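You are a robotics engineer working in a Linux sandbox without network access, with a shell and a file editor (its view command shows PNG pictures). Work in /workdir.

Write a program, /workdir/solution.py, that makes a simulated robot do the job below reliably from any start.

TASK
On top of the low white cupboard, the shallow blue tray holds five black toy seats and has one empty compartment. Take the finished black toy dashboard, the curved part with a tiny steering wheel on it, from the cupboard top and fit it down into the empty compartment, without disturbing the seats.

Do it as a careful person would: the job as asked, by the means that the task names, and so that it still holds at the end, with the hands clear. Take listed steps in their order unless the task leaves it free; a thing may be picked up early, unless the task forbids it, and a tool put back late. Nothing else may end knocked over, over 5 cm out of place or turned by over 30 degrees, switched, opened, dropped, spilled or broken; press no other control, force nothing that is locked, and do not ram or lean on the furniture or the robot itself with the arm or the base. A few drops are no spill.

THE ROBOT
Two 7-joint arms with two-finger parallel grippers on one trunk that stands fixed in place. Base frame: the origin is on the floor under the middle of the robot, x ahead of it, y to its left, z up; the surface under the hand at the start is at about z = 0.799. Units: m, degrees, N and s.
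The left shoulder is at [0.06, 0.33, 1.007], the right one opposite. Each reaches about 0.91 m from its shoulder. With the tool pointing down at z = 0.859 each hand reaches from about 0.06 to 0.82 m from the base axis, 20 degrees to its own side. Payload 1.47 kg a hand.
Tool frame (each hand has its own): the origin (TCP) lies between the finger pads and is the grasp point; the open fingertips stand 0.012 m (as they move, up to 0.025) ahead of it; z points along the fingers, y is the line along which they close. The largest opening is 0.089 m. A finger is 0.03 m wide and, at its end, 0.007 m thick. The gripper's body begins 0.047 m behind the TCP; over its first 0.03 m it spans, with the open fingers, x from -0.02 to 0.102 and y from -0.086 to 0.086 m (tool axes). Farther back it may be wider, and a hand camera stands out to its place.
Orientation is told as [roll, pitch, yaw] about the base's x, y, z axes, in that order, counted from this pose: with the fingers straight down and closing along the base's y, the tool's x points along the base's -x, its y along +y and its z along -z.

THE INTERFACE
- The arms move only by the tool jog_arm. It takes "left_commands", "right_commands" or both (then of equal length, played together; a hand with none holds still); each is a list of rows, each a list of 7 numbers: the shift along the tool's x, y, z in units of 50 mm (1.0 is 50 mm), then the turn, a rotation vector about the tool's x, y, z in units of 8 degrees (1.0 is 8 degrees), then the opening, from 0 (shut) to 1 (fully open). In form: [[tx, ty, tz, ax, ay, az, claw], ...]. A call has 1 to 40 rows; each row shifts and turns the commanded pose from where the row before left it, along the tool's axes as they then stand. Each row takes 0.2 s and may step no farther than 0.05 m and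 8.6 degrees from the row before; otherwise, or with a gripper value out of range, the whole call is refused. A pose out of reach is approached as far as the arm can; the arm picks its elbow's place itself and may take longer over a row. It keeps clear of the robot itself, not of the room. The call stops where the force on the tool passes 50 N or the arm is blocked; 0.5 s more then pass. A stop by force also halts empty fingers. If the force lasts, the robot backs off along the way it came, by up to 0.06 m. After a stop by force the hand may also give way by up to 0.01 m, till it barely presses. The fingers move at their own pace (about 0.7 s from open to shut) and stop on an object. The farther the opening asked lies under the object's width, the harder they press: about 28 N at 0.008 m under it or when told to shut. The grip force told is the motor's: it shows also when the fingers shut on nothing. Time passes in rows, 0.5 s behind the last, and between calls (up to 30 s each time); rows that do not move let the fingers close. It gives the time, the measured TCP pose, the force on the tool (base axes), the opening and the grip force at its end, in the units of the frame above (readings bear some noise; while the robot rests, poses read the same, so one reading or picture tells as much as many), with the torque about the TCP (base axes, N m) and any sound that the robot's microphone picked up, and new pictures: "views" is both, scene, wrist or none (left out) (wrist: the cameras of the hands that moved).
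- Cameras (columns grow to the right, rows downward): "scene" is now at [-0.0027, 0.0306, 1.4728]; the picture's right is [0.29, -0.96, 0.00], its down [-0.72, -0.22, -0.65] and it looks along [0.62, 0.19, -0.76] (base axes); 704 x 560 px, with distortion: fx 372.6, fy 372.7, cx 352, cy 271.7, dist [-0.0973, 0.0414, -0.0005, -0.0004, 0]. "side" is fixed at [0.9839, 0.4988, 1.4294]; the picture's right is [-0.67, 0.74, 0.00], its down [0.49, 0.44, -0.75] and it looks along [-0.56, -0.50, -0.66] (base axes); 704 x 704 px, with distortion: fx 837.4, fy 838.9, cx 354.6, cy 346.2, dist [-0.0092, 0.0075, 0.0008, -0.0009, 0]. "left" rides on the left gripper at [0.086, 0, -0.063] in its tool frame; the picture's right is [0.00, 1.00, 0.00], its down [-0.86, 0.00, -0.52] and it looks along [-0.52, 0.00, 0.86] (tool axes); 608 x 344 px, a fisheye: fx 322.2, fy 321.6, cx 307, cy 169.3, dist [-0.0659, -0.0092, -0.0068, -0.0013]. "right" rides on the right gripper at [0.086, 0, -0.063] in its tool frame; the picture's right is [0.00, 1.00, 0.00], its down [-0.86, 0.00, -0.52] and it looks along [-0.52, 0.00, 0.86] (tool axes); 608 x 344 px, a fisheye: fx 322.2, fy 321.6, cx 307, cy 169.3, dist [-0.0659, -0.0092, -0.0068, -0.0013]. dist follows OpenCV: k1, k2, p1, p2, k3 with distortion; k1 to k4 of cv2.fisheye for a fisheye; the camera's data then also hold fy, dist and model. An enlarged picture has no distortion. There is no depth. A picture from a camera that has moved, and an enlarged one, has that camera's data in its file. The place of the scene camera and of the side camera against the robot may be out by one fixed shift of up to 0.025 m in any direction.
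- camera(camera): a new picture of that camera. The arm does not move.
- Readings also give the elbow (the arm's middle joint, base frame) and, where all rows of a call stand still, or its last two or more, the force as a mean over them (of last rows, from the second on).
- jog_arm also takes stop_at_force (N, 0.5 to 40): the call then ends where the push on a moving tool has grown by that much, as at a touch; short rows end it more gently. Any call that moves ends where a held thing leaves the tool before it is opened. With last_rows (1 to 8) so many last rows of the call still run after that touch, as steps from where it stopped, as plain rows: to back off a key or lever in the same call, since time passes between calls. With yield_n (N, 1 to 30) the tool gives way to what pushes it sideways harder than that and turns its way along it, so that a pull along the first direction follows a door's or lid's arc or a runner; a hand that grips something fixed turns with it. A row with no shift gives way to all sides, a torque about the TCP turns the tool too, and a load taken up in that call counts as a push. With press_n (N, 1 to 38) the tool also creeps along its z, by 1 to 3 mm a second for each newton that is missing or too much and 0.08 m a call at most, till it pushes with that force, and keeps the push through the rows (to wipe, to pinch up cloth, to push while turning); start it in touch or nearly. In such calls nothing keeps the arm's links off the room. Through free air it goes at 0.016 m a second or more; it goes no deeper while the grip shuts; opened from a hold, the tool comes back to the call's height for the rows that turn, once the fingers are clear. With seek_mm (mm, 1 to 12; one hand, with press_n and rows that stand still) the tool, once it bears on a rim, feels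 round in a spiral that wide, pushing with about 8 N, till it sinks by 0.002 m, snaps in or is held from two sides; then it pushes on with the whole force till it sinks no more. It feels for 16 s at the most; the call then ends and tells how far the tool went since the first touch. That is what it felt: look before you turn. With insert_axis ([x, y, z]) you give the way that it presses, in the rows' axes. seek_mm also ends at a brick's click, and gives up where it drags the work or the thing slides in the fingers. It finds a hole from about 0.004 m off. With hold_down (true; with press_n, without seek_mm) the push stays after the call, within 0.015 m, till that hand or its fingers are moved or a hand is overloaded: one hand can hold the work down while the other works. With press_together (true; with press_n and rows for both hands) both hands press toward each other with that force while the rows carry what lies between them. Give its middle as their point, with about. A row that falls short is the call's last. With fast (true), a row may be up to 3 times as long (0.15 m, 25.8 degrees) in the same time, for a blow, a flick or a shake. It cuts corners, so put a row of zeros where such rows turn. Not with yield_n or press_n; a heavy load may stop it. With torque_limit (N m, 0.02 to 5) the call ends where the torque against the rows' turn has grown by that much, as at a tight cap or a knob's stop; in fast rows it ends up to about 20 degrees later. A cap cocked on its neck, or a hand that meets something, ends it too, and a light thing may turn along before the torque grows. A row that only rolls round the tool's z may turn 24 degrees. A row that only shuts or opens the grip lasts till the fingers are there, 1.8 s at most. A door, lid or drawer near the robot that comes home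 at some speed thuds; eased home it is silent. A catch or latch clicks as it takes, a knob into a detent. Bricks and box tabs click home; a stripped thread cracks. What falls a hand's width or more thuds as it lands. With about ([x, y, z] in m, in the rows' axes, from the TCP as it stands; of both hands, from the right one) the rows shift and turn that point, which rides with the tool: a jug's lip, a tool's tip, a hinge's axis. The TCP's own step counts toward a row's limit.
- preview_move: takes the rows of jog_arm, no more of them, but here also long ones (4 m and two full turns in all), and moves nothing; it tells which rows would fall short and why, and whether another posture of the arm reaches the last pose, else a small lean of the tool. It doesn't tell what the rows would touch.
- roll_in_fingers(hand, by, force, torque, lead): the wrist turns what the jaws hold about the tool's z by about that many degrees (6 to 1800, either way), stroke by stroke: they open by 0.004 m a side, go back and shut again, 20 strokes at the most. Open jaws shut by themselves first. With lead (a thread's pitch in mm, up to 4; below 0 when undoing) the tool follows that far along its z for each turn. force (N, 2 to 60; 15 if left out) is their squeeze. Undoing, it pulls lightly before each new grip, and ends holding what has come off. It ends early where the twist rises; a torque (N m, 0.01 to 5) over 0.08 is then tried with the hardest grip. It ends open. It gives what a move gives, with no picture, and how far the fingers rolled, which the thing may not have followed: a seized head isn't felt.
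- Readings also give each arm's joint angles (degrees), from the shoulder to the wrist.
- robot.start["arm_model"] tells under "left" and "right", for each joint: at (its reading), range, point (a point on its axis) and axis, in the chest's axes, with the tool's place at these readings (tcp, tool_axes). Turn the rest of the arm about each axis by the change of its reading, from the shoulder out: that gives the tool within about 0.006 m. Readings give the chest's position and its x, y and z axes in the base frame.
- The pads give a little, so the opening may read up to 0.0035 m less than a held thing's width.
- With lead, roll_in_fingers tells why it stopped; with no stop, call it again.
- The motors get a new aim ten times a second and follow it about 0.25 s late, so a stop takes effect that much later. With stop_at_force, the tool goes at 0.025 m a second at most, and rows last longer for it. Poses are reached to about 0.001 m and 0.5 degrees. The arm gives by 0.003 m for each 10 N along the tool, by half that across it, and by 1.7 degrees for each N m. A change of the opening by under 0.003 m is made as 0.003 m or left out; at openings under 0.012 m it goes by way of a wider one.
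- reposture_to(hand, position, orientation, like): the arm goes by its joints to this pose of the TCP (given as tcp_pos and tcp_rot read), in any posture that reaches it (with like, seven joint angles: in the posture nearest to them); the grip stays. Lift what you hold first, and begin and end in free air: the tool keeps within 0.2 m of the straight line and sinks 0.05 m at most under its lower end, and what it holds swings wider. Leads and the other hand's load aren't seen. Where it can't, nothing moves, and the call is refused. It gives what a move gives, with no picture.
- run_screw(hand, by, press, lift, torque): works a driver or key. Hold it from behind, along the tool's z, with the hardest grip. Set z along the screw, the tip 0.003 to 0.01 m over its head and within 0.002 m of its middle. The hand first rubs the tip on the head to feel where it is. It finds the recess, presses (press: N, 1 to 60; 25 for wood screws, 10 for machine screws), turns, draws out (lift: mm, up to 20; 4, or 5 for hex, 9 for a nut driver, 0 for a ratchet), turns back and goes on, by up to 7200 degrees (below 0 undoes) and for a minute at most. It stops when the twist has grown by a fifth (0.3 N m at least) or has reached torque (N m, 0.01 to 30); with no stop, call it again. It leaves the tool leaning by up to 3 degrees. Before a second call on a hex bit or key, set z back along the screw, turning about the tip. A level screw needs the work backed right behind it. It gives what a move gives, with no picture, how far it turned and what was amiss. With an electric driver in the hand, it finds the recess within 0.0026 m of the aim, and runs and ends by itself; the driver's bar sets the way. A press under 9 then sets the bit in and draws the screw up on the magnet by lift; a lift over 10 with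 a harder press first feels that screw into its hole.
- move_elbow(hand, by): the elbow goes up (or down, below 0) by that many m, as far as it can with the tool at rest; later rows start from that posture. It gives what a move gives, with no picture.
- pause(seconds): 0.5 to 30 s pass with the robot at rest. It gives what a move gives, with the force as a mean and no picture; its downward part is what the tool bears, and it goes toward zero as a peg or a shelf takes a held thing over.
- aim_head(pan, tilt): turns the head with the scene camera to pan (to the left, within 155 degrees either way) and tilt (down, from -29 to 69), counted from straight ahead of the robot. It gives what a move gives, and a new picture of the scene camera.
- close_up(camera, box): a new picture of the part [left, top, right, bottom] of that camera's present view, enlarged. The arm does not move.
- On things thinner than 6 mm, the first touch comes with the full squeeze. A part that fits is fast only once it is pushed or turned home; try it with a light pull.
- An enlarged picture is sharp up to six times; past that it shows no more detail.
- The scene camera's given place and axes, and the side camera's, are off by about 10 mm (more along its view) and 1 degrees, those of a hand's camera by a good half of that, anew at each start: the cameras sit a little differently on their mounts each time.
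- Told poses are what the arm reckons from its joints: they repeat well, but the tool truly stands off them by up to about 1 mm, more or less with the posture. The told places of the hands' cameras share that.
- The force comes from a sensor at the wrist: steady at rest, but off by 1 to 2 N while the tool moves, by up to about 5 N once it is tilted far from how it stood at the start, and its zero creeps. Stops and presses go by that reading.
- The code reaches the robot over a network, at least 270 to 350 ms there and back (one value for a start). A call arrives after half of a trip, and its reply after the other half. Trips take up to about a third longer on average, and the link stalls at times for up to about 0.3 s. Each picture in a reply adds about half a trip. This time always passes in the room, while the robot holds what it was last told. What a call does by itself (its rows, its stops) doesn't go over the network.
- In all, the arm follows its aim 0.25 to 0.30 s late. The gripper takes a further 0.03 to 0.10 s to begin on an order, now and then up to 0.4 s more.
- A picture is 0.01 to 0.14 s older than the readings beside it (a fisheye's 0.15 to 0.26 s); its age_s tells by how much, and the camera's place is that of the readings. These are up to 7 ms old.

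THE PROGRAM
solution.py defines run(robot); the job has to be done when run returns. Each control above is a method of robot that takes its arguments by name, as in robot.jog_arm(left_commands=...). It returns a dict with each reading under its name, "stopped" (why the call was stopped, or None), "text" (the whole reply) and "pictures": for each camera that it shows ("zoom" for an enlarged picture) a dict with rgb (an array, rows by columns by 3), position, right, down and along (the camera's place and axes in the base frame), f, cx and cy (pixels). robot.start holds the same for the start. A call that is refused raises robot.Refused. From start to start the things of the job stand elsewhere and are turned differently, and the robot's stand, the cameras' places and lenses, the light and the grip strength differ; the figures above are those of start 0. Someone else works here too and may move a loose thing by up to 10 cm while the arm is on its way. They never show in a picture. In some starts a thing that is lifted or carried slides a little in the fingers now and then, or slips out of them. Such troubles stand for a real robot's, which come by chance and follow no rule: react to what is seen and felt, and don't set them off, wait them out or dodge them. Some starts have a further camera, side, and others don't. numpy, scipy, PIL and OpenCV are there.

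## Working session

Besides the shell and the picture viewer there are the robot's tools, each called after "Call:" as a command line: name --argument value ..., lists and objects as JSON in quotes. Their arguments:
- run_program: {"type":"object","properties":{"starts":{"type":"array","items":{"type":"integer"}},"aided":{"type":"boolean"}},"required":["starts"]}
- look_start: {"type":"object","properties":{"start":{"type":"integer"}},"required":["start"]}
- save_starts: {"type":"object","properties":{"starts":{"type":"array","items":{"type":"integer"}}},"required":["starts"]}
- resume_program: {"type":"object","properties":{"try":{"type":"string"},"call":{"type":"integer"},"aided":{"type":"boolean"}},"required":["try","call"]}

Start 0 reads:
clock: 0.0
left_tcp_pos: [0.5491, 0.3788, 1.011]
left_tcp_rot: [0.0, -0.1, 0.0]
left_force: [0.0, 0.0, 0.0]
left_moment: [0.0, 0.0, 0.0]
left_gripper_width: 0.0889
left_gripper_force: 0.1
left_joint angles: [97.7, -31.2, -87.1, 104.8, -31.8, 78.8, -162.0]
left_elbow: [0.1321, 0.4707, 1.2589]
right_tcp_pos: [0.4539, -0.0904, 1.0327]
right_tcp_rot: [0.1, -0.1, 0.0]
right_force: [0.0, 0.0, 0.0]
right_moment: [0.0, 0.0, 0.0]
right_gripper_width: 0.0889
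right_gripper_force: 0.1
right_joint angles: [25.9, -3.6, 5.3, 110.1, 0.4, 73.4, -149.0]
right_elbow: [0.0879, -0.3109, 1.3029]
chest position: [-0.0, 0.0001, 1.0069]
chest axes: [[1.0, -0.0002, 0.0], [0.0002, 1.0, 0.0], [0.0, 0.0, 1.0]]
head pan, tilt: [17.2, 49.2]
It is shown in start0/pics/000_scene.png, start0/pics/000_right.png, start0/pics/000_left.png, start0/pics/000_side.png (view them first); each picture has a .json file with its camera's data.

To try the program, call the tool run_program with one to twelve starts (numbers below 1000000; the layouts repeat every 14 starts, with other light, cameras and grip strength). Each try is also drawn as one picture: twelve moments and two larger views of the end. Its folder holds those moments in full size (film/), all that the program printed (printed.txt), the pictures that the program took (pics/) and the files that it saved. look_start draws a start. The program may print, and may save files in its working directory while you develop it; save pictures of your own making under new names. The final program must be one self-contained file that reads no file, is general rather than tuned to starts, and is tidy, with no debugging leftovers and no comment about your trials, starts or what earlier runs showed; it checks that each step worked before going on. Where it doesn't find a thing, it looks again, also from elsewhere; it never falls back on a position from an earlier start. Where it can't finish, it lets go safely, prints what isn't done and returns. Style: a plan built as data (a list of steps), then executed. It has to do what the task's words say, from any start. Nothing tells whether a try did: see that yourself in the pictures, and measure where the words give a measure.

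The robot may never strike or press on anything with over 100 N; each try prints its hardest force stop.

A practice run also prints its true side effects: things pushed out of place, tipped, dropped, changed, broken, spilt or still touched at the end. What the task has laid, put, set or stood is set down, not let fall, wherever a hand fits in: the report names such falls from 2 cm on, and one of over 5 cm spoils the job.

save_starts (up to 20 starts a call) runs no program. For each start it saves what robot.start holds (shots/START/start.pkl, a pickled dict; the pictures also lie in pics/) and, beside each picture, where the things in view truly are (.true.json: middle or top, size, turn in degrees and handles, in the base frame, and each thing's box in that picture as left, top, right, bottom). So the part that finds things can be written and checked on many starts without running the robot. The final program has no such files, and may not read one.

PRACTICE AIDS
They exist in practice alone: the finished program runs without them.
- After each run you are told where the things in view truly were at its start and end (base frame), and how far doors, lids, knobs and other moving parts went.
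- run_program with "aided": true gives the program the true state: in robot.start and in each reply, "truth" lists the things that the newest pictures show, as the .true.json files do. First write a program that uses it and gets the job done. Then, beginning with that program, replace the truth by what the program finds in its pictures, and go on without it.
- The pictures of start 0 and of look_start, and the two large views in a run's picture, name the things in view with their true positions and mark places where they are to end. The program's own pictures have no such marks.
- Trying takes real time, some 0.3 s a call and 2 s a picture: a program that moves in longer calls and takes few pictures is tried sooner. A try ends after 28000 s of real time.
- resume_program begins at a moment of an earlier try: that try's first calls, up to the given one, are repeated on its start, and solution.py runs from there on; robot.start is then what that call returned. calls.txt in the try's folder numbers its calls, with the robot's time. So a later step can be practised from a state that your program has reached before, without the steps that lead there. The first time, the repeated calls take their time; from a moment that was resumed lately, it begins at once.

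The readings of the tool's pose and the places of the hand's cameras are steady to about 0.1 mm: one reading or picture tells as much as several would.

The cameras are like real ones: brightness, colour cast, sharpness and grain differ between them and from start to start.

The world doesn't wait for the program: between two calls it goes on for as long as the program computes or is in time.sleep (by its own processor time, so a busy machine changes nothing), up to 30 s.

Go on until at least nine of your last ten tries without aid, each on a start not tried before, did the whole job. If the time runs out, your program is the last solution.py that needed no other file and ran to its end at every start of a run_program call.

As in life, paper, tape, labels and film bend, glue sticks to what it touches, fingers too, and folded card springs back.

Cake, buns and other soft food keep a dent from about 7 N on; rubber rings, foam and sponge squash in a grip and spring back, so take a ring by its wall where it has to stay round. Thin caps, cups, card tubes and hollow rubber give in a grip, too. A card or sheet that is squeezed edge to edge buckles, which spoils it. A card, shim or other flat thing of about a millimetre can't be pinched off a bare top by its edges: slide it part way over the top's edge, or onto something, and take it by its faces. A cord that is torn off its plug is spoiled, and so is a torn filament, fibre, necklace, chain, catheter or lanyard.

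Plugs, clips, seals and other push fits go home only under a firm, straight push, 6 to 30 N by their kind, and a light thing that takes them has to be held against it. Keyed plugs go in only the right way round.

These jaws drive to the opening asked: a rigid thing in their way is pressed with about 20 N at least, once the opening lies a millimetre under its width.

```bash
cd /workdir; ls -laR . | head -50; cat start0/pics/*.json; nproc; free -g; python3 -c "import cv2, numpy, scipy; print(cv2.__version__, numpy.__version__, scipy.__version__)"; pip list 2>/dev/null
```

```text
.:
total 16
drwxr-xr-x  4 agent agent 4096 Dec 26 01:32 .
drwxr-xr-x 22 root  root  4096 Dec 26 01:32 ..
drwxr-xr-x  2 agent agent 4096 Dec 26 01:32 pics
drwxr-xr-x  3 agent agent 4096 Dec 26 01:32 start0

./pics:
total 8
drwxr-xr-x 2 agent agent 4096 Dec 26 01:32 .
drwxr-xr-x 4 agent agent 4096 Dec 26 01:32 ..

./start0:
total 12
drwxr-xr-x 3 agent agent 4096 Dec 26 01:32 .
drwxr-xr-x 4 agent agent 4096 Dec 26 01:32 ..
drwxr-xr-x 2 agent agent 4096 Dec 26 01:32 pics

./start0/pics:
total 1720
drwxr-xr-x 2 agent agent   4096 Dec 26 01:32 .
drwxr-xr-x 3 agent agent   4096 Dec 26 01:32 ..
-rw-r--r-- 1 agent agent    274 Jan  1  1970 000_left.json
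-rw-r--r-- 1 agent agent 335551 Jan  1  1970 000_left.png
-rw-r--r-- 1 agent agent    276 Jan  1  1970 000_right.json
-rw-r--r-- 1 agent agent 257352 Jan  1  1970 000_right.png
-rw-r--r-- 1 agent agent    278 Jan  1  1970 000_scene.json
-rw-r--r-- 1 agent agent 568986 Jan  1  1970 000_scene.png
-rw-r--r-- 1 agent agent    276 Jan  1  1970 000_side.json
-rw-r--r-- 1 agent agent 569860 Jan  1  1970 000_side.png
{"position": [0.4631, 0.3782, 1.0741], "right": [-0.0011, 1.0, 0.0007], "down": [0.8557, 0.0006, 0.5175], "along": [0.5175, 0.0012, -0.8557], "f": 322.2, "cx": 307.0, "cy": 169.3, "fy": 321.6, "dist": [-0.0659, -0.0092, -0.0068, -0.0013], "model": "fisheye", "age_s": 0.217}{"position": [0.3677, -0.0906, 1.0959], "right": [-0.0004, 1.0, 0.0023], "down": [0.8557, -0.0008, 0.5174], "along": [0.5174, 0.0022, -0.8557], "f": 322.2, "cx": 307.0, "cy": 169.3, "fy": 321.6, "dist": [-0.0659, -0.0092, -0.0068, -0.0013], "model": "fisheye", "age_s": 0.213}{"position": [-0.0027, 0.0306, 1.4728], "right": [0.295, -0.9555, 0.0], "down": [-0.7236, -0.2234, -0.6531], "along": [0.6241, 0.1926, -0.7573], "f": 372.6, "cx": 352.0, "cy": 271.7, "fy": 372.7, "dist": [-0.0973, 0.0414, -0.0005, -0.0004, 0], "model": "radial", "age_s": 0.038}{"position": [0.9839, 0.4988, 1.4294], "right": [-0.6704, 0.742, 0.0], "down": [0.4907, 0.4434, -0.7501], "along": [-0.5566, -0.5028, -0.6614], "f": 837.4, "cx": 354.6, "cy": 346.2, "fy": 838.9, "dist": [-0.0092, 0.0075, 0.0008, -0.0009, 0], "model": "radial", "age_s": 0.048}2
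               total        used        free      shared  buff/cache   available
Mem:               3           0           3           0           0           3
Swap:              0           0           0
4.12.0 2.3.5 1.16.1
```

View /workdir/start0/pics/000_scene.png

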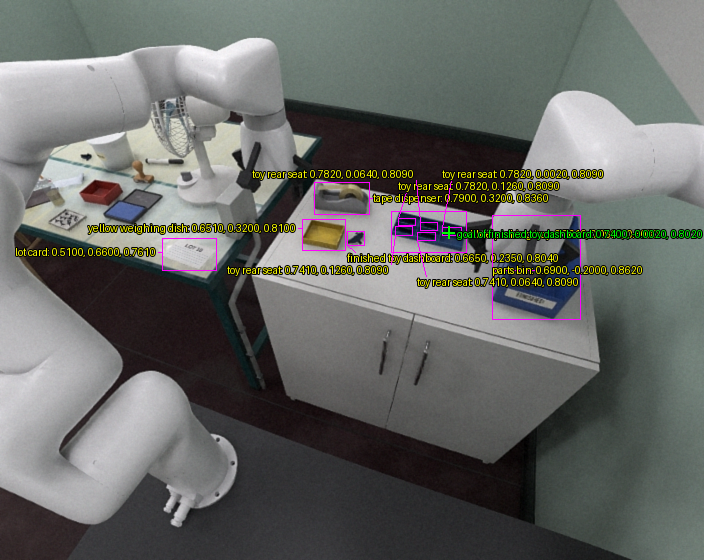

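View /workdir/start0/pics/000_right.png

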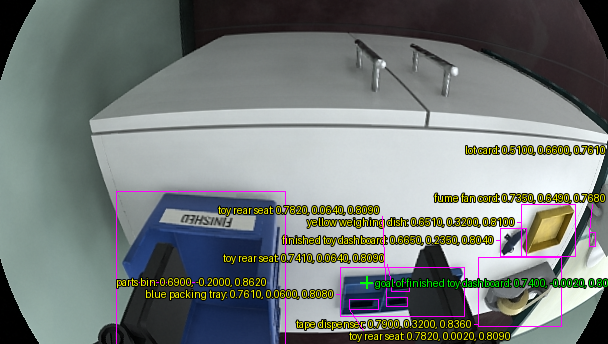

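View /workdir/start0/pics/000_left.png

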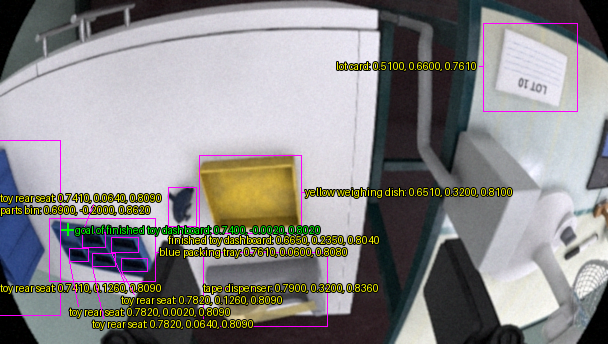

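View /workdir/start0/pics/000_side.png

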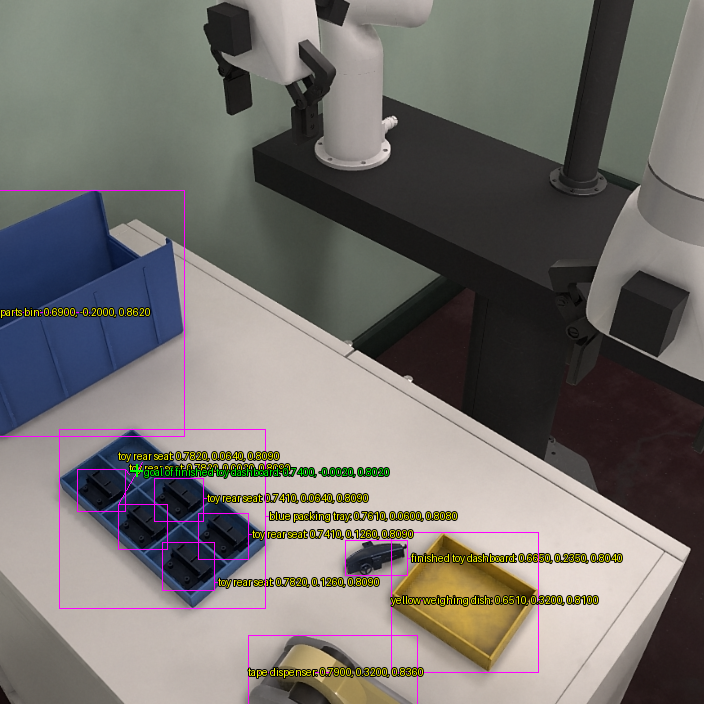

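Call:
save_starts --starts '[0,1,2,3,4,5,6,7,8,9,10,11,12,13]'

```text
shots/0: start.pkl, pics/000_scene.true.json, pics/000_right.true.json, pics/000_left.true.json, pics/000_side.true.json
shots/1: start.pkl, pics/000_scene.true.json, pics/000_right.true.json, pics/000_left.true.json, pics/000_side.true.json
shots/2: start.pkl, pics/000_scene.true.json, pics/000_right.true.json, pics/000_left.true.json, pics/000_side.true.json
shots/3: start.pkl, pics/000_scene.true.json, pics/000_right.true.json, pics/000_left.true.json, pics/000_side.true.json
shots/4: start.pkl, pics/000_scene.true.json, pics/000_right.true.json, pics/000_left.true.json, pics/000_side.true.json
shots/5: start.pkl, pics/000_scene.true.json, pics/000_right.true.json, pics/000_left.true.json, pics/000_side.true.json
shots/6: start.pkl, pics/000_scene.true.json, pics/000_right.true.json, pics/000_left.true.json, pics/000_side.true.json
shots/7: start.pkl, pics/000_scene.true.json, pics/000_right.true.json, pics/000_left.true.json, pics/000_side.true.json
shots/8: start.pkl, pics/000_scene.true.json, pics/000_right.true.json, pics/000_left.true.json, pics/000_side.true.json
shots/9: start.pkl, pics/000_scene.true.json, pics/000_right.true.json, pics/000_left.true.json, pics/000_side.true.json
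shots/10: start.pkl, pics/000_scene.true.json, pics/000_right.true.json, pics/000_left.true.json, pics/000_side.true.json
shots/11: start.pkl, pics/000_scene.true.json, pics/000_right.true.json, pics/000_left.true.json, pics/000_side.true.json
shots/12: start.pkl, pics/000_scene.true.json, pics/000_right.true.json, pics/000_left.true.json, pics/000_side.true.json
shots/13: start.pkl, pics/000_scene.true.json, pics/000_right.true.json, pics/000_left.true.json, pics/000_side.true.json
```

```bash
cd /workdir; ls shots/0 shots/0/pics; cat shots/0/pics/000_side.true.json; echo; cat shots/0/pics/000_scene.true.json; python3 -c "
import pickle
d=pickle.load(open('shots/0/start.pkl','rb'))
for k,v in d.items():
    if k=='pictures':
        for c,p in v.items(): print(c,{a:(b if a!='rgb' else b.shape) for a,b in p.items()})
    else: print(k,':',v)
"
```

```text
shots/0:
pics
start.pkl

shots/0/pics:
000_left.json
000_left.png
000_left.true.json
000_right.json
000_right.png
000_right.true.json
000_scene.json
000_scene.png
000_scene.true.json
000_side.json
000_side.png
000_side.true.json
{"time_s": 0.0, "things": [{"name": "finished toy dashboard", "centre": [0.665, 0.235, 0.804], "size": [0.055, 0.016, 0.033], "yaw": 151.0, "tilt": 66, "foot_top_z": [0.79, 0.818], "box": [345, 540, 407, 575]}, {"name": "front right cell of the blue packing tray", "top": [0.74, -0.002, 0.802], "size": [0.06, 0.039], "yaw": -90.0}, {"name": "yellow weighing dish", "centre": [0.651, 0.32, 0.81], "size": [0.094, 0.076, 0.02], "yaw": -86.0, "tilt": 0, "foot_top_z": [0.8, 0.82], "box": [391, 532, 538, 672]}, {"name": "tape dispenser", "centre": [0.79, 0.32, 0.836], "size": [0.15, 0.058, 0.072], "yaw": -80.0, "tilt": 0, "foot_top_z": [0.8, 0.872], "box": [248, 635, 417, 706]}, {"name": "parts bin",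 "centre": [0.69, -0.2, 0.862], "size": [0.15, 0.235, 0.125], "yaw": -93.0, "tilt": 0, "foot_top_z": [0.8, 0.925], "handles": [[0.576, -0.194, 0.865]], "box": [-5, 190, 184, 436]}, {"name": "lot card", "centre": [0.51, 0.66, 0.761], "size": [0.127, 0.076, 0.002], "yaw": -94.0, "tilt": 0, "foot_top_z": [0.76, 0.762]}, {"name": "toy rear seat", "centre": [0.741, 0.126, 0.809], "size": [0.046, 0.027, 0.014], "yaw": -90.0, "tilt": 0, "foot_top_z": [0.802, 0.816], "box": [198, 513, 248, 559]}, {"name": "toy rear seat", "centre": [0.741, 0.064, 0.809], "size": [0.046, 0.027, 0.014], "yaw": -90.0, "tilt": 0, "foot_top_z": [0.802, 0.816], "box": [154, 478, 203, 521]}, {"name": "toy rear seat", "centre": [0.782, 0.126, 0.809], "size": [0.046, 0.027, 0.014], "yaw": -90.0, "tilt": 0, "foot_top_z": [0.802, 0.816], "box": [162, 542, 214, 590]}, {"name": "toy rear seat", "centre": [0.782, 0.002, 0.809], "size": [0.046, 0.027, 0.014], "yaw": -90.0, "tilt": 0, "foot_top_z": [0.802, 0.816], "box": [77, 469, 125, 511]}, {"name": "fume fan cord", "centre": [0.735, 0.649, 0.768], "corners": [[0.835, 0.7, 0.772], [0.835, 0.7, 0.772], [0.653, 0.631, 0.768], [0.658, 0.618, 0.792]], "top_z": 0.805}, {"name": "blue packing tray", "centre": [0.761, 0.06, 0.808], "size": [0.188, 0.084, 0.016], "yaw": -90.0, "tilt": 0, "foot_top_z": [0.8, 0.816], "box": [59, 429, 265, 608]}, {"name": "toy rear seat", "centre": [0.782, 0.064, 0.809], "size": [0.046, 0.027, 0.014], "yaw": -90.0, "tilt": 0, "foot_top_z": [0.802, 0.816], "box": [118, 504, 167, 549]}]}
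{"time_s": 0.0, "things": [{"name": "finished toy dashboard", "centre": [0.665, 0.235, 0.804], "size": [0.055, 0.016, 0.033], "yaw": 151.0, "tilt": 66, "foot_top_z": [0.79, 0.818], "box": [347, 231, 364, 245]}, {"name": "front right cell of the blue packing tray", "top": [0.74, -0.002, 0.802], "size": [0.06, 0.039], "yaw": -90.0}, {"name": "yellow weighing dish", "centre": [0.651, 0.32, 0.81], "size": [0.094, 0.076, 0.02], "yaw": -86.0, "tilt": 0, "foot_top_z": [0.8, 0.82], "box": [302, 219, 345, 250]}, {"name": "tape dispenser", "centre": [0.79, 0.32, 0.836], "size": [0.15, 0.058, 0.072], "yaw": -80.0, "tilt": 0, "foot_top_z": [0.8, 0.872], "box": [314, 182, 369, 214]}, {"name": "parts bin", "centre": [0.69, -0.2, 0.862], "size": [0.15, 0.235, 0.125], "yaw": -93.0, "tilt": 0, "foot_top_z": [0.8, 0.925], "handles": [[0.576, -0.194, 0.865]], "box": [492, 215, 580, 319]}, {"name": "lot card", "centre": [0.51, 0.66, 0.761], "size": [0.127, 0.076, 0.002], "yaw": -94.0, "tilt": 0, "foot_top_z": [0.76, 0.762], "box": [162, 238, 216, 270]}, {"name": "toy rear seat", "centre": [0.741, 0.126, 0.809], "size": [0.046, 0.027, 0.014], "yaw": -90.0, "tilt": 0, "foot_top_z": [0.802, 0.816], "box": [395, 226, 412, 235]}, {"name": "toy rear seat", "centre": [0.741, 0.064, 0.809], "size": [0.046, 0.027, 0.014], "yaw": -90.0, "tilt": 0, "foot_top_z": [0.802, 0.816], "box": [417, 232, 435, 240]}, {"name": "toy rear seat", "centre": [0.782, 0.126, 0.809], "size": [0.046, 0.027, 0.014], "yaw": -90.0, "tilt": 0, "foot_top_z": [0.802, 0.816], "box": [398, 218, 415, 225]}, {"name": "toy rear seat", "centre": [0.782, 0.002, 0.809], "size": [0.046, 0.027, 0.014], "yaw": -90.0, "tilt": 0, "foot_top_z": [0.802, 0.816], "box": [442, 227, 461, 235]}, {"name": "fume fan cord", "centre": [0.735, 0.649,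 0.768], "corners": [[0.835, 0.7, 0.772], [0.835, 0.7, 0.772], [0.653, 0.631, 0.768], [0.658, 0.618, 0.792]], "top_z": 0.805}, {"name": "blue packing tray", "centre": [0.761, 0.06, 0.808], "size": [0.188, 0.084, 0.016], "yaw": -90.0, "tilt": 0, "foot_top_z": [0.8, 0.816], "box": [391, 211, 466, 252]}, {"name": "toy rear seat", "centre": [0.782, 0.064, 0.809], "size": [0.046, 0.027, 0.014], "yaw": -90.0, "tilt": 0, "foot_top_z": [0.802, 0.816], "box": [420, 222, 437, 230]}]}stopped : None
text : clock: 0.0
left_tcp_pos: [0.5491, 0.3788, 1.011]
left_tcp_rot: [0.0, -0.1, 0.0]
left_force: [0.0, 0.0, 0.0]
left_moment: [0.0, 0.0, 0.0]
left_gripper_width: 0.0889
left_gripper_force: 0.1
left_joint angles: [97.7, -31.2, -87.1, 104.8, -31.8, 78.8, -162.0]
left_elbow: [0.1321, 0.4707, 1.2589]
right_tcp_pos: [0.4539, -0.0904, 1.0327]
right_tcp_rot: [0.1, -0.1, 0.0]
right_force: [0.0, 0.0, 0.0]
right_moment: [0.0, 0.0, 0.0]
right_gripper_width: 0.0889
right_gripper_force: 0.1
right_joint angles: [25.9, -3.6, 5.3, 110.1, 0.4, 73.4, -149.0]
right_elbow: [0.0879, -0.3109, 1.3029]
chest position: [-0.0, 0.0001, 1.0069]
chest axes: [[1.0, -0.0002, 0.0], [0.0002, 1.0, 0.0], [0.0, 0.0, 1.0]]
head pan, tilt: [17.2, 49.2]
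clock : 0.0
left_tcp_pos : [0.5491, 0.3788, 1.011]
left_tcp_rot : [0.0, -0.1, 0.0]
left_force : [0.0, 0.0, 0.0]
left_moment : [0.0, 0.0, 0.0]
left_gripper_width : 0.0889
left_gripper_force : 0.1
left_joint angles : [97.7, -31.2, -87.1, 104.8, -31.8, 78.8, -162.0]
left_elbow : [0.1321, 0.4707, 1.2589]
right_tcp_pos : [0.4539, -0.0904, 1.0327]
right_tcp_rot : [0.1, -0.1, 0.0]
right_force : [0.0, 0.0, 0.0]
right_moment : [0.0, 0.0, 0.0]
right_gripper_width : 0.0889
right_gripper_force : 0.1
right_joint angles : [25.9, -3.6, 5.3, 110.1, 0.4, 73.4, -149.0]
right_elbow : [0.0879, -0.3109, 1.3029]
chest position : [-0.0, 0.0001, 1.0069]
chest axes : [[1.0, -0.0002, 0.0], [0.0002, 1.0, 0.0], [0.0, 0.0, 1.0]]
head pan, tilt : [17.2, 49.2]
scene {'position': array([-0.0027,  0.0306,  1.4728]), 'right': array([ 0.295 , -0.9555,  0.    ]), 'down': array([-0.7236, -0.2234, -0.6531]), 'along': array([ 0.6241,  0.1926, -0.7573]), 'f': 372.6, 'cx': 352.0, 'cy': 271.7, 'fy': 372.7, 'dist': array([-0.0973,  0.0414, -0.0005, -0.0004,  0.    ]), 'model': 'radial', 'age_s': 0.038, 'rgb': (560, 704, 3)}
right {'position': array([ 0.3677, -0.0906,  1.0959]), 'right': array([-4.0e-04,  1.0e+00,  2.3e-03]), 'down': array([ 8.557e-01, -8.000e-04,  5.174e-01]), 'along': array([ 0.5174,  0.0022, -0.8557]), 'f': 322.2, 'cx': 307.0, 'cy': 169.3, 'fy': 321.6, 'dist': array([-0.0659, -0.0092, -0.0068, -0.0013]), 'model': 'fisheye', 'age_s': 0.213, 'rgb': (344, 608, 3)}
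left {'position': array([0.4631, 0.3782, 1.0741]), 'right': array([-1.1e-03,  1.0e+00,  7.0e-04]), 'down': array([8.557e-01, 6.000e-04, 5.175e-01]), 'along': array([ 0.5175,  0.0012, -0.8557]), 'f': 322.2, 'cx': 307.0, 'cy': 169.3, 'fy': 321.6, 'dist': array([-0.0659, -0.0092, -0.0068, -0.0013]), 'model': 'fisheye', 'age_s': 0.217, 'rgb': (344, 608, 3)}
side {'position': array([0.9839, 0.4988, 1.4294]), 'right': array([-0.6704,  0.742 ,  0.    ]), 'down': array([ 0.4907,  0.4434, -0.7501]), 'along': array([-0.5566, -0.5028, -0.6614]), 'f': 837.4, 'cx': 354.6, 'cy': 346.2, 'fy': 838.9, 'dist': array([-0.0092,  0.0075,  0.0008, -0.0009,  0.    ]), 'model': 'radial', 'age_s': 0.048, 'rgb': (704, 704, 3)}
arm_model : {'left': {'at': [97.71, -31.2, -87.06, 104.76, -31.82, 78.81, -162.02], 'range': [[-175.0, 175.0], [-116.0, 118.0], [-175.0, 175.0], [-3.0, 181.0], [-175.0, 175.0], [-95.0, 178.0], [-175.0, 175.0]], 'point': [[0.06, 0.33, 0.0], [0.06, 0.33, 0.0], [0.0803, 0.4804, 0.2506], [0.132, 0.4711, 0.252], [0.4764, 0.4025, 0.2508], [0.4764, 0.4025, 0.2508], [0.5489, 0.379, 0.1539]], 'axis': [[0.0, 0.0, -1.0], [0.991, -0.1341, 0.0], [-0.0695, -0.5133, -0.8554], [0.1654, 0.8397, -0.5173], [-0.9336, 0.3024, 0.1923], [0.3081, 0.9513, 0.0002], [-0.0017, 0.0004, 1.0]], 'slides': [False, False, False, False, False, False, False], 'tcp': [0.5491, 0.379, 0.0041], 'tool_axes': [[-1.0, -0.0007, -0.0017], [-0.0007, 1.0, -0.0004], [0.0017, -0.0004, -1.0]]}, 'right': {'at': [25.88, -3.56, 5.25, 110.11, 0.37, 73.37, -149.0], 'range': [[-175.0, 175.0], [-116.0, 118.0], [-175.0, 175.0], [-3.0, 181.0], [-175.0, 175.0], [-95.0, 178.0], [-175.0, 175.0]], 'point': [[0.06, -0.33, 0.0], [0.06, -0.33, 0.0], [0.0436, -0.3379, 0.2924], [0.0885, -0.3108, 0.2957], [0.3885, -0.1298, 0.2724], [0.3885,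 -0.1298, 0.2724], [0.4537, -0.0906, 0.1755]], 'axis': [[0.0, 0.0, 1.0], [-0.4365, 0.8997, 0.0], [-0.0559, -0.0271, 0.9981], [-0.5169, 0.856, -0.0057], [0.8214, 0.4941, -0.285], [-0.5154, 0.857, 0.0004], [0.0009, 0.001, -1.0]], 'slides': [False, False, False, False, False, False, False], 'tcp': [0.4538, -0.0904, 0.0257], 'tool_axes': [[-1.0, -0.0004, -0.0009], [-0.0004, 1.0, 0.001], [0.0009, 0.001, -1.0]]}}
```

```bash
cd /workdir; python3 -c "
import json,glob,pickle
for s in range(14):
    d=pickle.load(open(f'shots/{s}/start.pkl','rb'))
    print('=====',s,d['left_tcp_pos'],d['left_tcp_rot'],d['right_tcp_pos'],d['right_tcp_rot'],d['head pan, tilt'],d['chest position'],[k for k in d if 'pictures'==k or k in('side','scene')])
    seen={}
    for f in glob.glob(f'shots/{s}/pics/*.true.json'):
        for t in json.load(open(f))['things']:
            seen[(t['name'],tuple(t.get('centre',t.get('top',[]))))]=t
    for k,t in sorted(seen.items()):
        if 'seat' in k[0] : continue
        print('  ',k,t.get('size'),t.get('yaw'),t.get('tilt'),t.get('foot_top_z'))
"
```

```text
===== 0 [0.5491, 0.3788, 1.011] [0.0, -0.1, 0.0] [0.4539, -0.0904, 1.0327] [0.1, -0.1, 0.0] [17.2, 49.2] [-0.0, 0.0001, 1.0069] ['pictures']
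   ('blue packing tray', (0.761, 0.06, 0.808)) [0.188, 0.084, 0.016] -90.0 0 [0.8, 0.816]
   ('finished toy dashboard', (0.665, 0.235, 0.804)) [0.055, 0.016, 0.033] 151.0 66 [0.79, 0.818]
   ('front right cell of the blue packing tray', (0.74, -0.002, 0.802)) [0.06, 0.039] -90.0 None None
   ('fume fan cord', (0.735, 0.649, 0.768)) None None None None
   ('lot card', (0.51, 0.66, 0.761)) [0.127, 0.076, 0.002] -94.0 0 [0.76, 0.762]
   ('parts bin', (0.69, -0.2, 0.862)) [0.15, 0.235, 0.125] -93.0 0 [0.8, 0.925]
   ('tape dispenser', (0.79, 0.32, 0.836)) [0.15, 0.058, 0.072] -80.0 0 [0.8, 0.872]
   ('yellow weighing dish', (0.651, 0.32, 0.81)) [0.094, 0.076, 0.02] -86.0 0 [0.8, 0.82]
===== 1 [0.4381, 0.1483, 1.0519] [0.0, 0.0, 0.0] [0.5025, -0.2842, 1.0277] [0.0, 0.0, 0.0] [-20.1, 57.3] [0.0001, 0.0001, 1.0071] ['pictures']
   ('blue packing tray', (0.76, -0.005, 0.808)) [0.188, 0.084, 0.016] -90.0 0 [0.8, 0.816]
   ('finished toy dashboard', (0.59, -0.033, 0.804)) [0.055, 0.016, 0.033] 4.0 66 [0.79, 0.818]
   ('front right cell of the blue packing tray', (0.739, -0.067, 0.802)) [0.06, 0.039] -90.0 None None
   ('parts bin', (0.74, -0.2, 0.862)) [0.15, 0.235, 0.125] -93.0 0 [0.8, 0.925]
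   ('yellow weighing dish', (0.65, 0.255, 0.81)) [0.094, 0.076, 0.02] -86.0 0 [0.8, 0.82]
===== 2 [0.416, 0.2033, 1.0873] [0.0, -0.1, 0.1] [0.4414, -0.136, 1.0574] [-0.1, 0.0, 0.1] [-12.3, 50.1] [-0.0001, -0.0001, 1.0069] ['pictures']
   ('blue packing tray', (0.71, 0.025, 0.808)) [0.188, 0.084, 0.016] -90.0 0 [0.8, 0.816]
   ('finished toy dashboard', (0.533, 0.043, 0.804)) [0.055, 0.016, 0.033] -55.0 66 [0.79, 0.818]
   ('front right cell of the blue packing tray', (0.689, -0.037, 0.802)) [0.06, 0.039] -90.0 None None
   ('parts bin', (0.69, -0.2, 0.862)) [0.15, 0.235, 0.125] -93.0 0 [0.8, 0.925]
   ('yellow weighing dish', (0.6, 0.285, 0.81)) [0.094, 0.076, 0.02] -86.0 0 [0.8, 0.82]
===== 3 [0.3745, 0.2712, 1.1027] [0.0, -0.1, 0.1] [0.3877, -0.0573, 1.0693] [-0.1, 0.0, -0.1] [19.1, 55.3] [0.0, -0.0, 1.0069] ['pictures']
   ('finished toy dashboard', (0.574, 0.23, 0.804)) [0.055, 0.016, 0.033] 111.0 66 [0.79, 0.818]
   ('front right cell of the blue packing tray', (0.739, -0.01, 0.802)) [0.06, 0.039] -90.0 None None
   ('yellow weighing dish', (0.65, 0.312, 0.81)) [0.094, 0.076, 0.02] -86.0 0 [0.8, 0.82]
===== 4 [0.5248, 0.3555, 1.0323] [0.1, 0.1, 0.1] [0.4457, -0.1254, 1.0374] [0.0, 0.0, 0.0] [16.1, 46.1] [-0.0001, 0.0002, 1.0071] ['pictures']
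   ('blue packing tray', (0.71, 0.126, 0.808)) [0.188, 0.084, 0.016] -90.0 0 [0.8, 0.816]
   ('finished toy dashboard', (0.584, 0.19, 0.804)) [0.055, 0.016, 0.033] 52.0 66 [0.79, 0.818]
   ('front right cell of the blue packing tray', (0.689, 0.064, 0.802)) [0.06, 0.039] -90.0 None None
   ('fume fan cord', (0.735, 0.649, 0.768)) None None None None
   ('lot card', (0.51, 0.66, 0.761)) [0.127, 0.076, 0.002] -94.0 0 [0.76, 0.762]
   ('parts bin', (0.69, -0.2, 0.862)) [0.15, 0.235, 0.125] -93.0 0 [0.8, 0.925]
   ('tape dispenser', (0.79, 0.32, 0.836)) [0.15, 0.058, 0.072] -80.0 0 [0.8, 0.872]
   ('yellow weighing dish', (0.6, 0.386, 0.81)) [0.094, 0.076, 0.02] -86.0 0 [0.8, 0.82]
===== 5 [0.3441, 0.1875, 1.1133] [0.0, 0.0, 0.0] [0.4155, -0.2034, 1.0304] [0.0, 0.0, 0.0] [19.2, 42.1] [-0.0001, 0.0, 1.007] ['pictures']
   ('blue packing tray', (0.71, 0.02, 0.808)) [0.188, 0.084, 0.016] -90.0 0 [0.8, 0.816]
   ('finished toy dashboard', (0.54, 0.052, 0.804)) [0.055, 0.016, 0.033] -167.0 66 [0.79, 0.818]
   ('front right cell of the blue packing tray', (0.689, -0.042, 0.802)) [0.06, 0.039] -90.0 None None
   ('parts bin', (0.69, -0.2, 0.862)) [0.15, 0.235, 0.125] -93.0 0 [0.8, 0.925]
   ('yellow weighing dish', (0.6, 0.28, 0.81)) [0.094, 0.076, 0.02] -86.0 0 [0.8, 0.82]
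===== 6 [0.4006, 0.2323, 1.0869] [0.0, 0.0, 0.0] [0.4315, -0.1653, 1.039] [0.0, 0.0, 0.1] [-10.4, 37.9] [-0.0, 0.0001, 1.0069] ['pictures']
   ('finished toy dashboard', (0.606, 0.187, 0.804)) [0.055, 0.016, 0.033] 129.0 66 [0.79, 0.818]
   ('front right cell of the blue packing tray', (0.757, -0.002, 0.802)) [0.06, 0.039] -90.0 None None
   ('parts bin', (0.69, -0.2, 0.862)) [0.15, 0.235, 0.125] -93.0 0 [0.8, 0.925]
   ('yellow weighing dish', (0.668, 0.32, 0.81)) [0.094, 0.076, 0.02] -86.0 0 [0.8, 0.82]
===== 7 [0.4071, 0.2202, 1.0969] [0.0, 0.0, 0.0] [0.3824, -0.0849, 1.0642] [0.0, 0.0, -0.1] [17.0, 43.4] [0.0001, 0.0001, 1.0071] ['pictures']
   ('finished toy dashboard', (0.68, 0.228, 0.804)) [0.055, 0.016, 0.033] 50.0 66 [0.79, 0.818]
   ('front right cell of the blue packing tray', (0.731, -0.002, 0.802)) [0.06, 0.039] -90.0 None None
   ('parts bin', (0.69, -0.2, 0.862)) [0.15, 0.235, 0.125] -93.0 0 [0.8, 0.925]
   ('yellow weighing dish', (0.642, 0.32, 0.81)) [0.094, 0.076, 0.02] -86.0 0 [0.8, 0.82]
===== 8 [0.3523, 0.1694, 1.1097] [0.1, 0.1, -0.1] [0.3787, -0.101, 1.0943] [0.0, 0.0, -0.1] [-11.7, 31.6] [-0.0001, 0.0, 1.0072] ['pictures']
   ('finished toy dashboard', (0.732, 0.072, 0.804)) [0.055, 0.016, 0.033] -110.0 66 [0.79, 0.818]
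   ('front right cell of the blue packing tray', (0.789, 0.013, 0.802)) [0.06, 0.039] -90.0 None None
===== 9 [0.3881, 0.251, 1.0582] [-0.2, 0.1, 0.1] [0.3785, -0.1009, 1.1116] [0.1, -0.1, 0.0] [-2.4, 54.6] [-0.0002, -0.0002, 1.0071] ['pictures']
   ('finished toy dashboard', (0.619, 0.207, 0.804)) [0.055, 0.016, 0.033] 82.0 66 [0.79, 0.818]
   ('front right cell of the blue packing tray', (0.781, -0.002, 0.802)) [0.06, 0.039] -90.0 None None
   ('parts bin', (0.69, -0.2, 0.862)) [0.15, 0.235, 0.125] -93.0 0 [0.8, 0.925]
   ('yellow weighing dish', (0.692, 0.32, 0.81)) [0.094, 0.076, 0.02] -86.0 0 [0.8, 0.82]
===== 10 [0.4055, 0.2227, 1.0745] [-0.2, 0.0, -0.1] [0.382, -0.0873, 1.1003] [0.0, -0.2, 0.1] [14.8, 48.5] [-0.0, 0.0001, 1.0069] ['pictures']
   ('finished toy dashboard', (0.58, 0.162, 0.804)) [0.055, 0.016, 0.033] -64.0 66 [0.79, 0.818]
   ('front right cell of the blue packing tray', (0.829, -0.002, 0.802)) [0.06, 0.039] -90.0 None None
   ('yellow weighing dish', (0.74, 0.32, 0.81)) [0.094, 0.076, 0.02] -86.0 0 [0.8, 0.82]
===== 11 [0.3466, 0.183, 1.1181] [0.0, 0.1, 0.0] [0.3616, -0.1504, 1.0954] [-0.1, 0.0, 0.1] [2.4, 52.2] [0.0, -0.0001, 1.0068] ['pictures']
   ('finished toy dashboard', (0.545, 0.099, 0.804)) [0.055, 0.016, 0.033] -118.0 66 [0.79, 0.818]
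   ('front right cell of the blue packing tray', (0.752, -0.052, 0.802)) [0.06, 0.039] -90.0 None None
   ('parts bin', (0.69, -0.25, 0.862)) [0.15, 0.235, 0.125] -93.0 0 [0.8, 0.925]
===== 12 [0.3611, 0.1514, 1.1178] [0.0, -0.1, 0.1] [0.4343, -0.1599, 1.0419] [0.0, 0.0, 0.0] [13.0, 39.6] [0.0001, 0.0001, 1.007] ['pictures']
   ('blue packing tray', (0.714, 0.06, 0.808)) [0.188, 0.084, 0.016] -90.0 0 [0.8, 0.816]
   ('finished toy dashboard', (0.599, 0.048, 0.804)) [0.055, 0.016, 0.033] 86.0 66 [0.79, 0.818]
   ('front right cell of the blue packing tray', (0.693, -0.002, 0.802)) [0.06, 0.039] -90.0 None None
   ('parts bin', (0.74, -0.2, 0.862)) [0.15, 0.235, 0.125] -93.0 0 [0.8, 0.925]
   ('yellow weighing dish', (0.604, 0.32, 0.81)) [0.094, 0.076, 0.02] -86.0 0 [0.8, 0.82]
===== 13 [0.4277, 0.1758, 1.077] [0.1, 0.3, -0.2] [0.4179, -0.1988, 1.0127] [0.1, 0.0, 0.0] [-21.4, 49.5] [0.0002, -0.0, 1.007] ['pictures']
   ('finished toy dashboard', (0.569, -0.008, 0.804)) [0.055, 0.016, 0.033] -40.0 66 [0.79, 0.818]
   ('front right cell of the blue packing tray', (0.739, -0.052, 0.802)) [0.06, 0.039] -90.0 None None
   ('parts bin', (0.74, -0.2, 0.862)) [0.15, 0.235, 0.125] -93.0 0 [0.8, 0.925]
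   ('yellow weighing dish', (0.65, 0.27, 0.81)) [0.094, 0.076, 0.02] -86.0 0 [0.8, 0.82]
```

```bash
cd /workdir; mkdir -p viz; python3 -c "
import cv2,numpy as np
for cam in ['scene','side']:
    ims=[cv2.imread(f'shots/{s}/pics/000_{cam}.png') for s in range(14)]
    ims=[cv2.resize(i,None,fx=.7,fy=.7,interpolation=cv2.INTER_AREA) for i in ims]
    ims+= [ims[0]*0]*2
    cv2.imwrite(f'viz/all_{cam}.png',np.vstack([np.hstack(ims[i*4:i*4+4]) for i in range(4)]))
"
```

```text
(no output)
```

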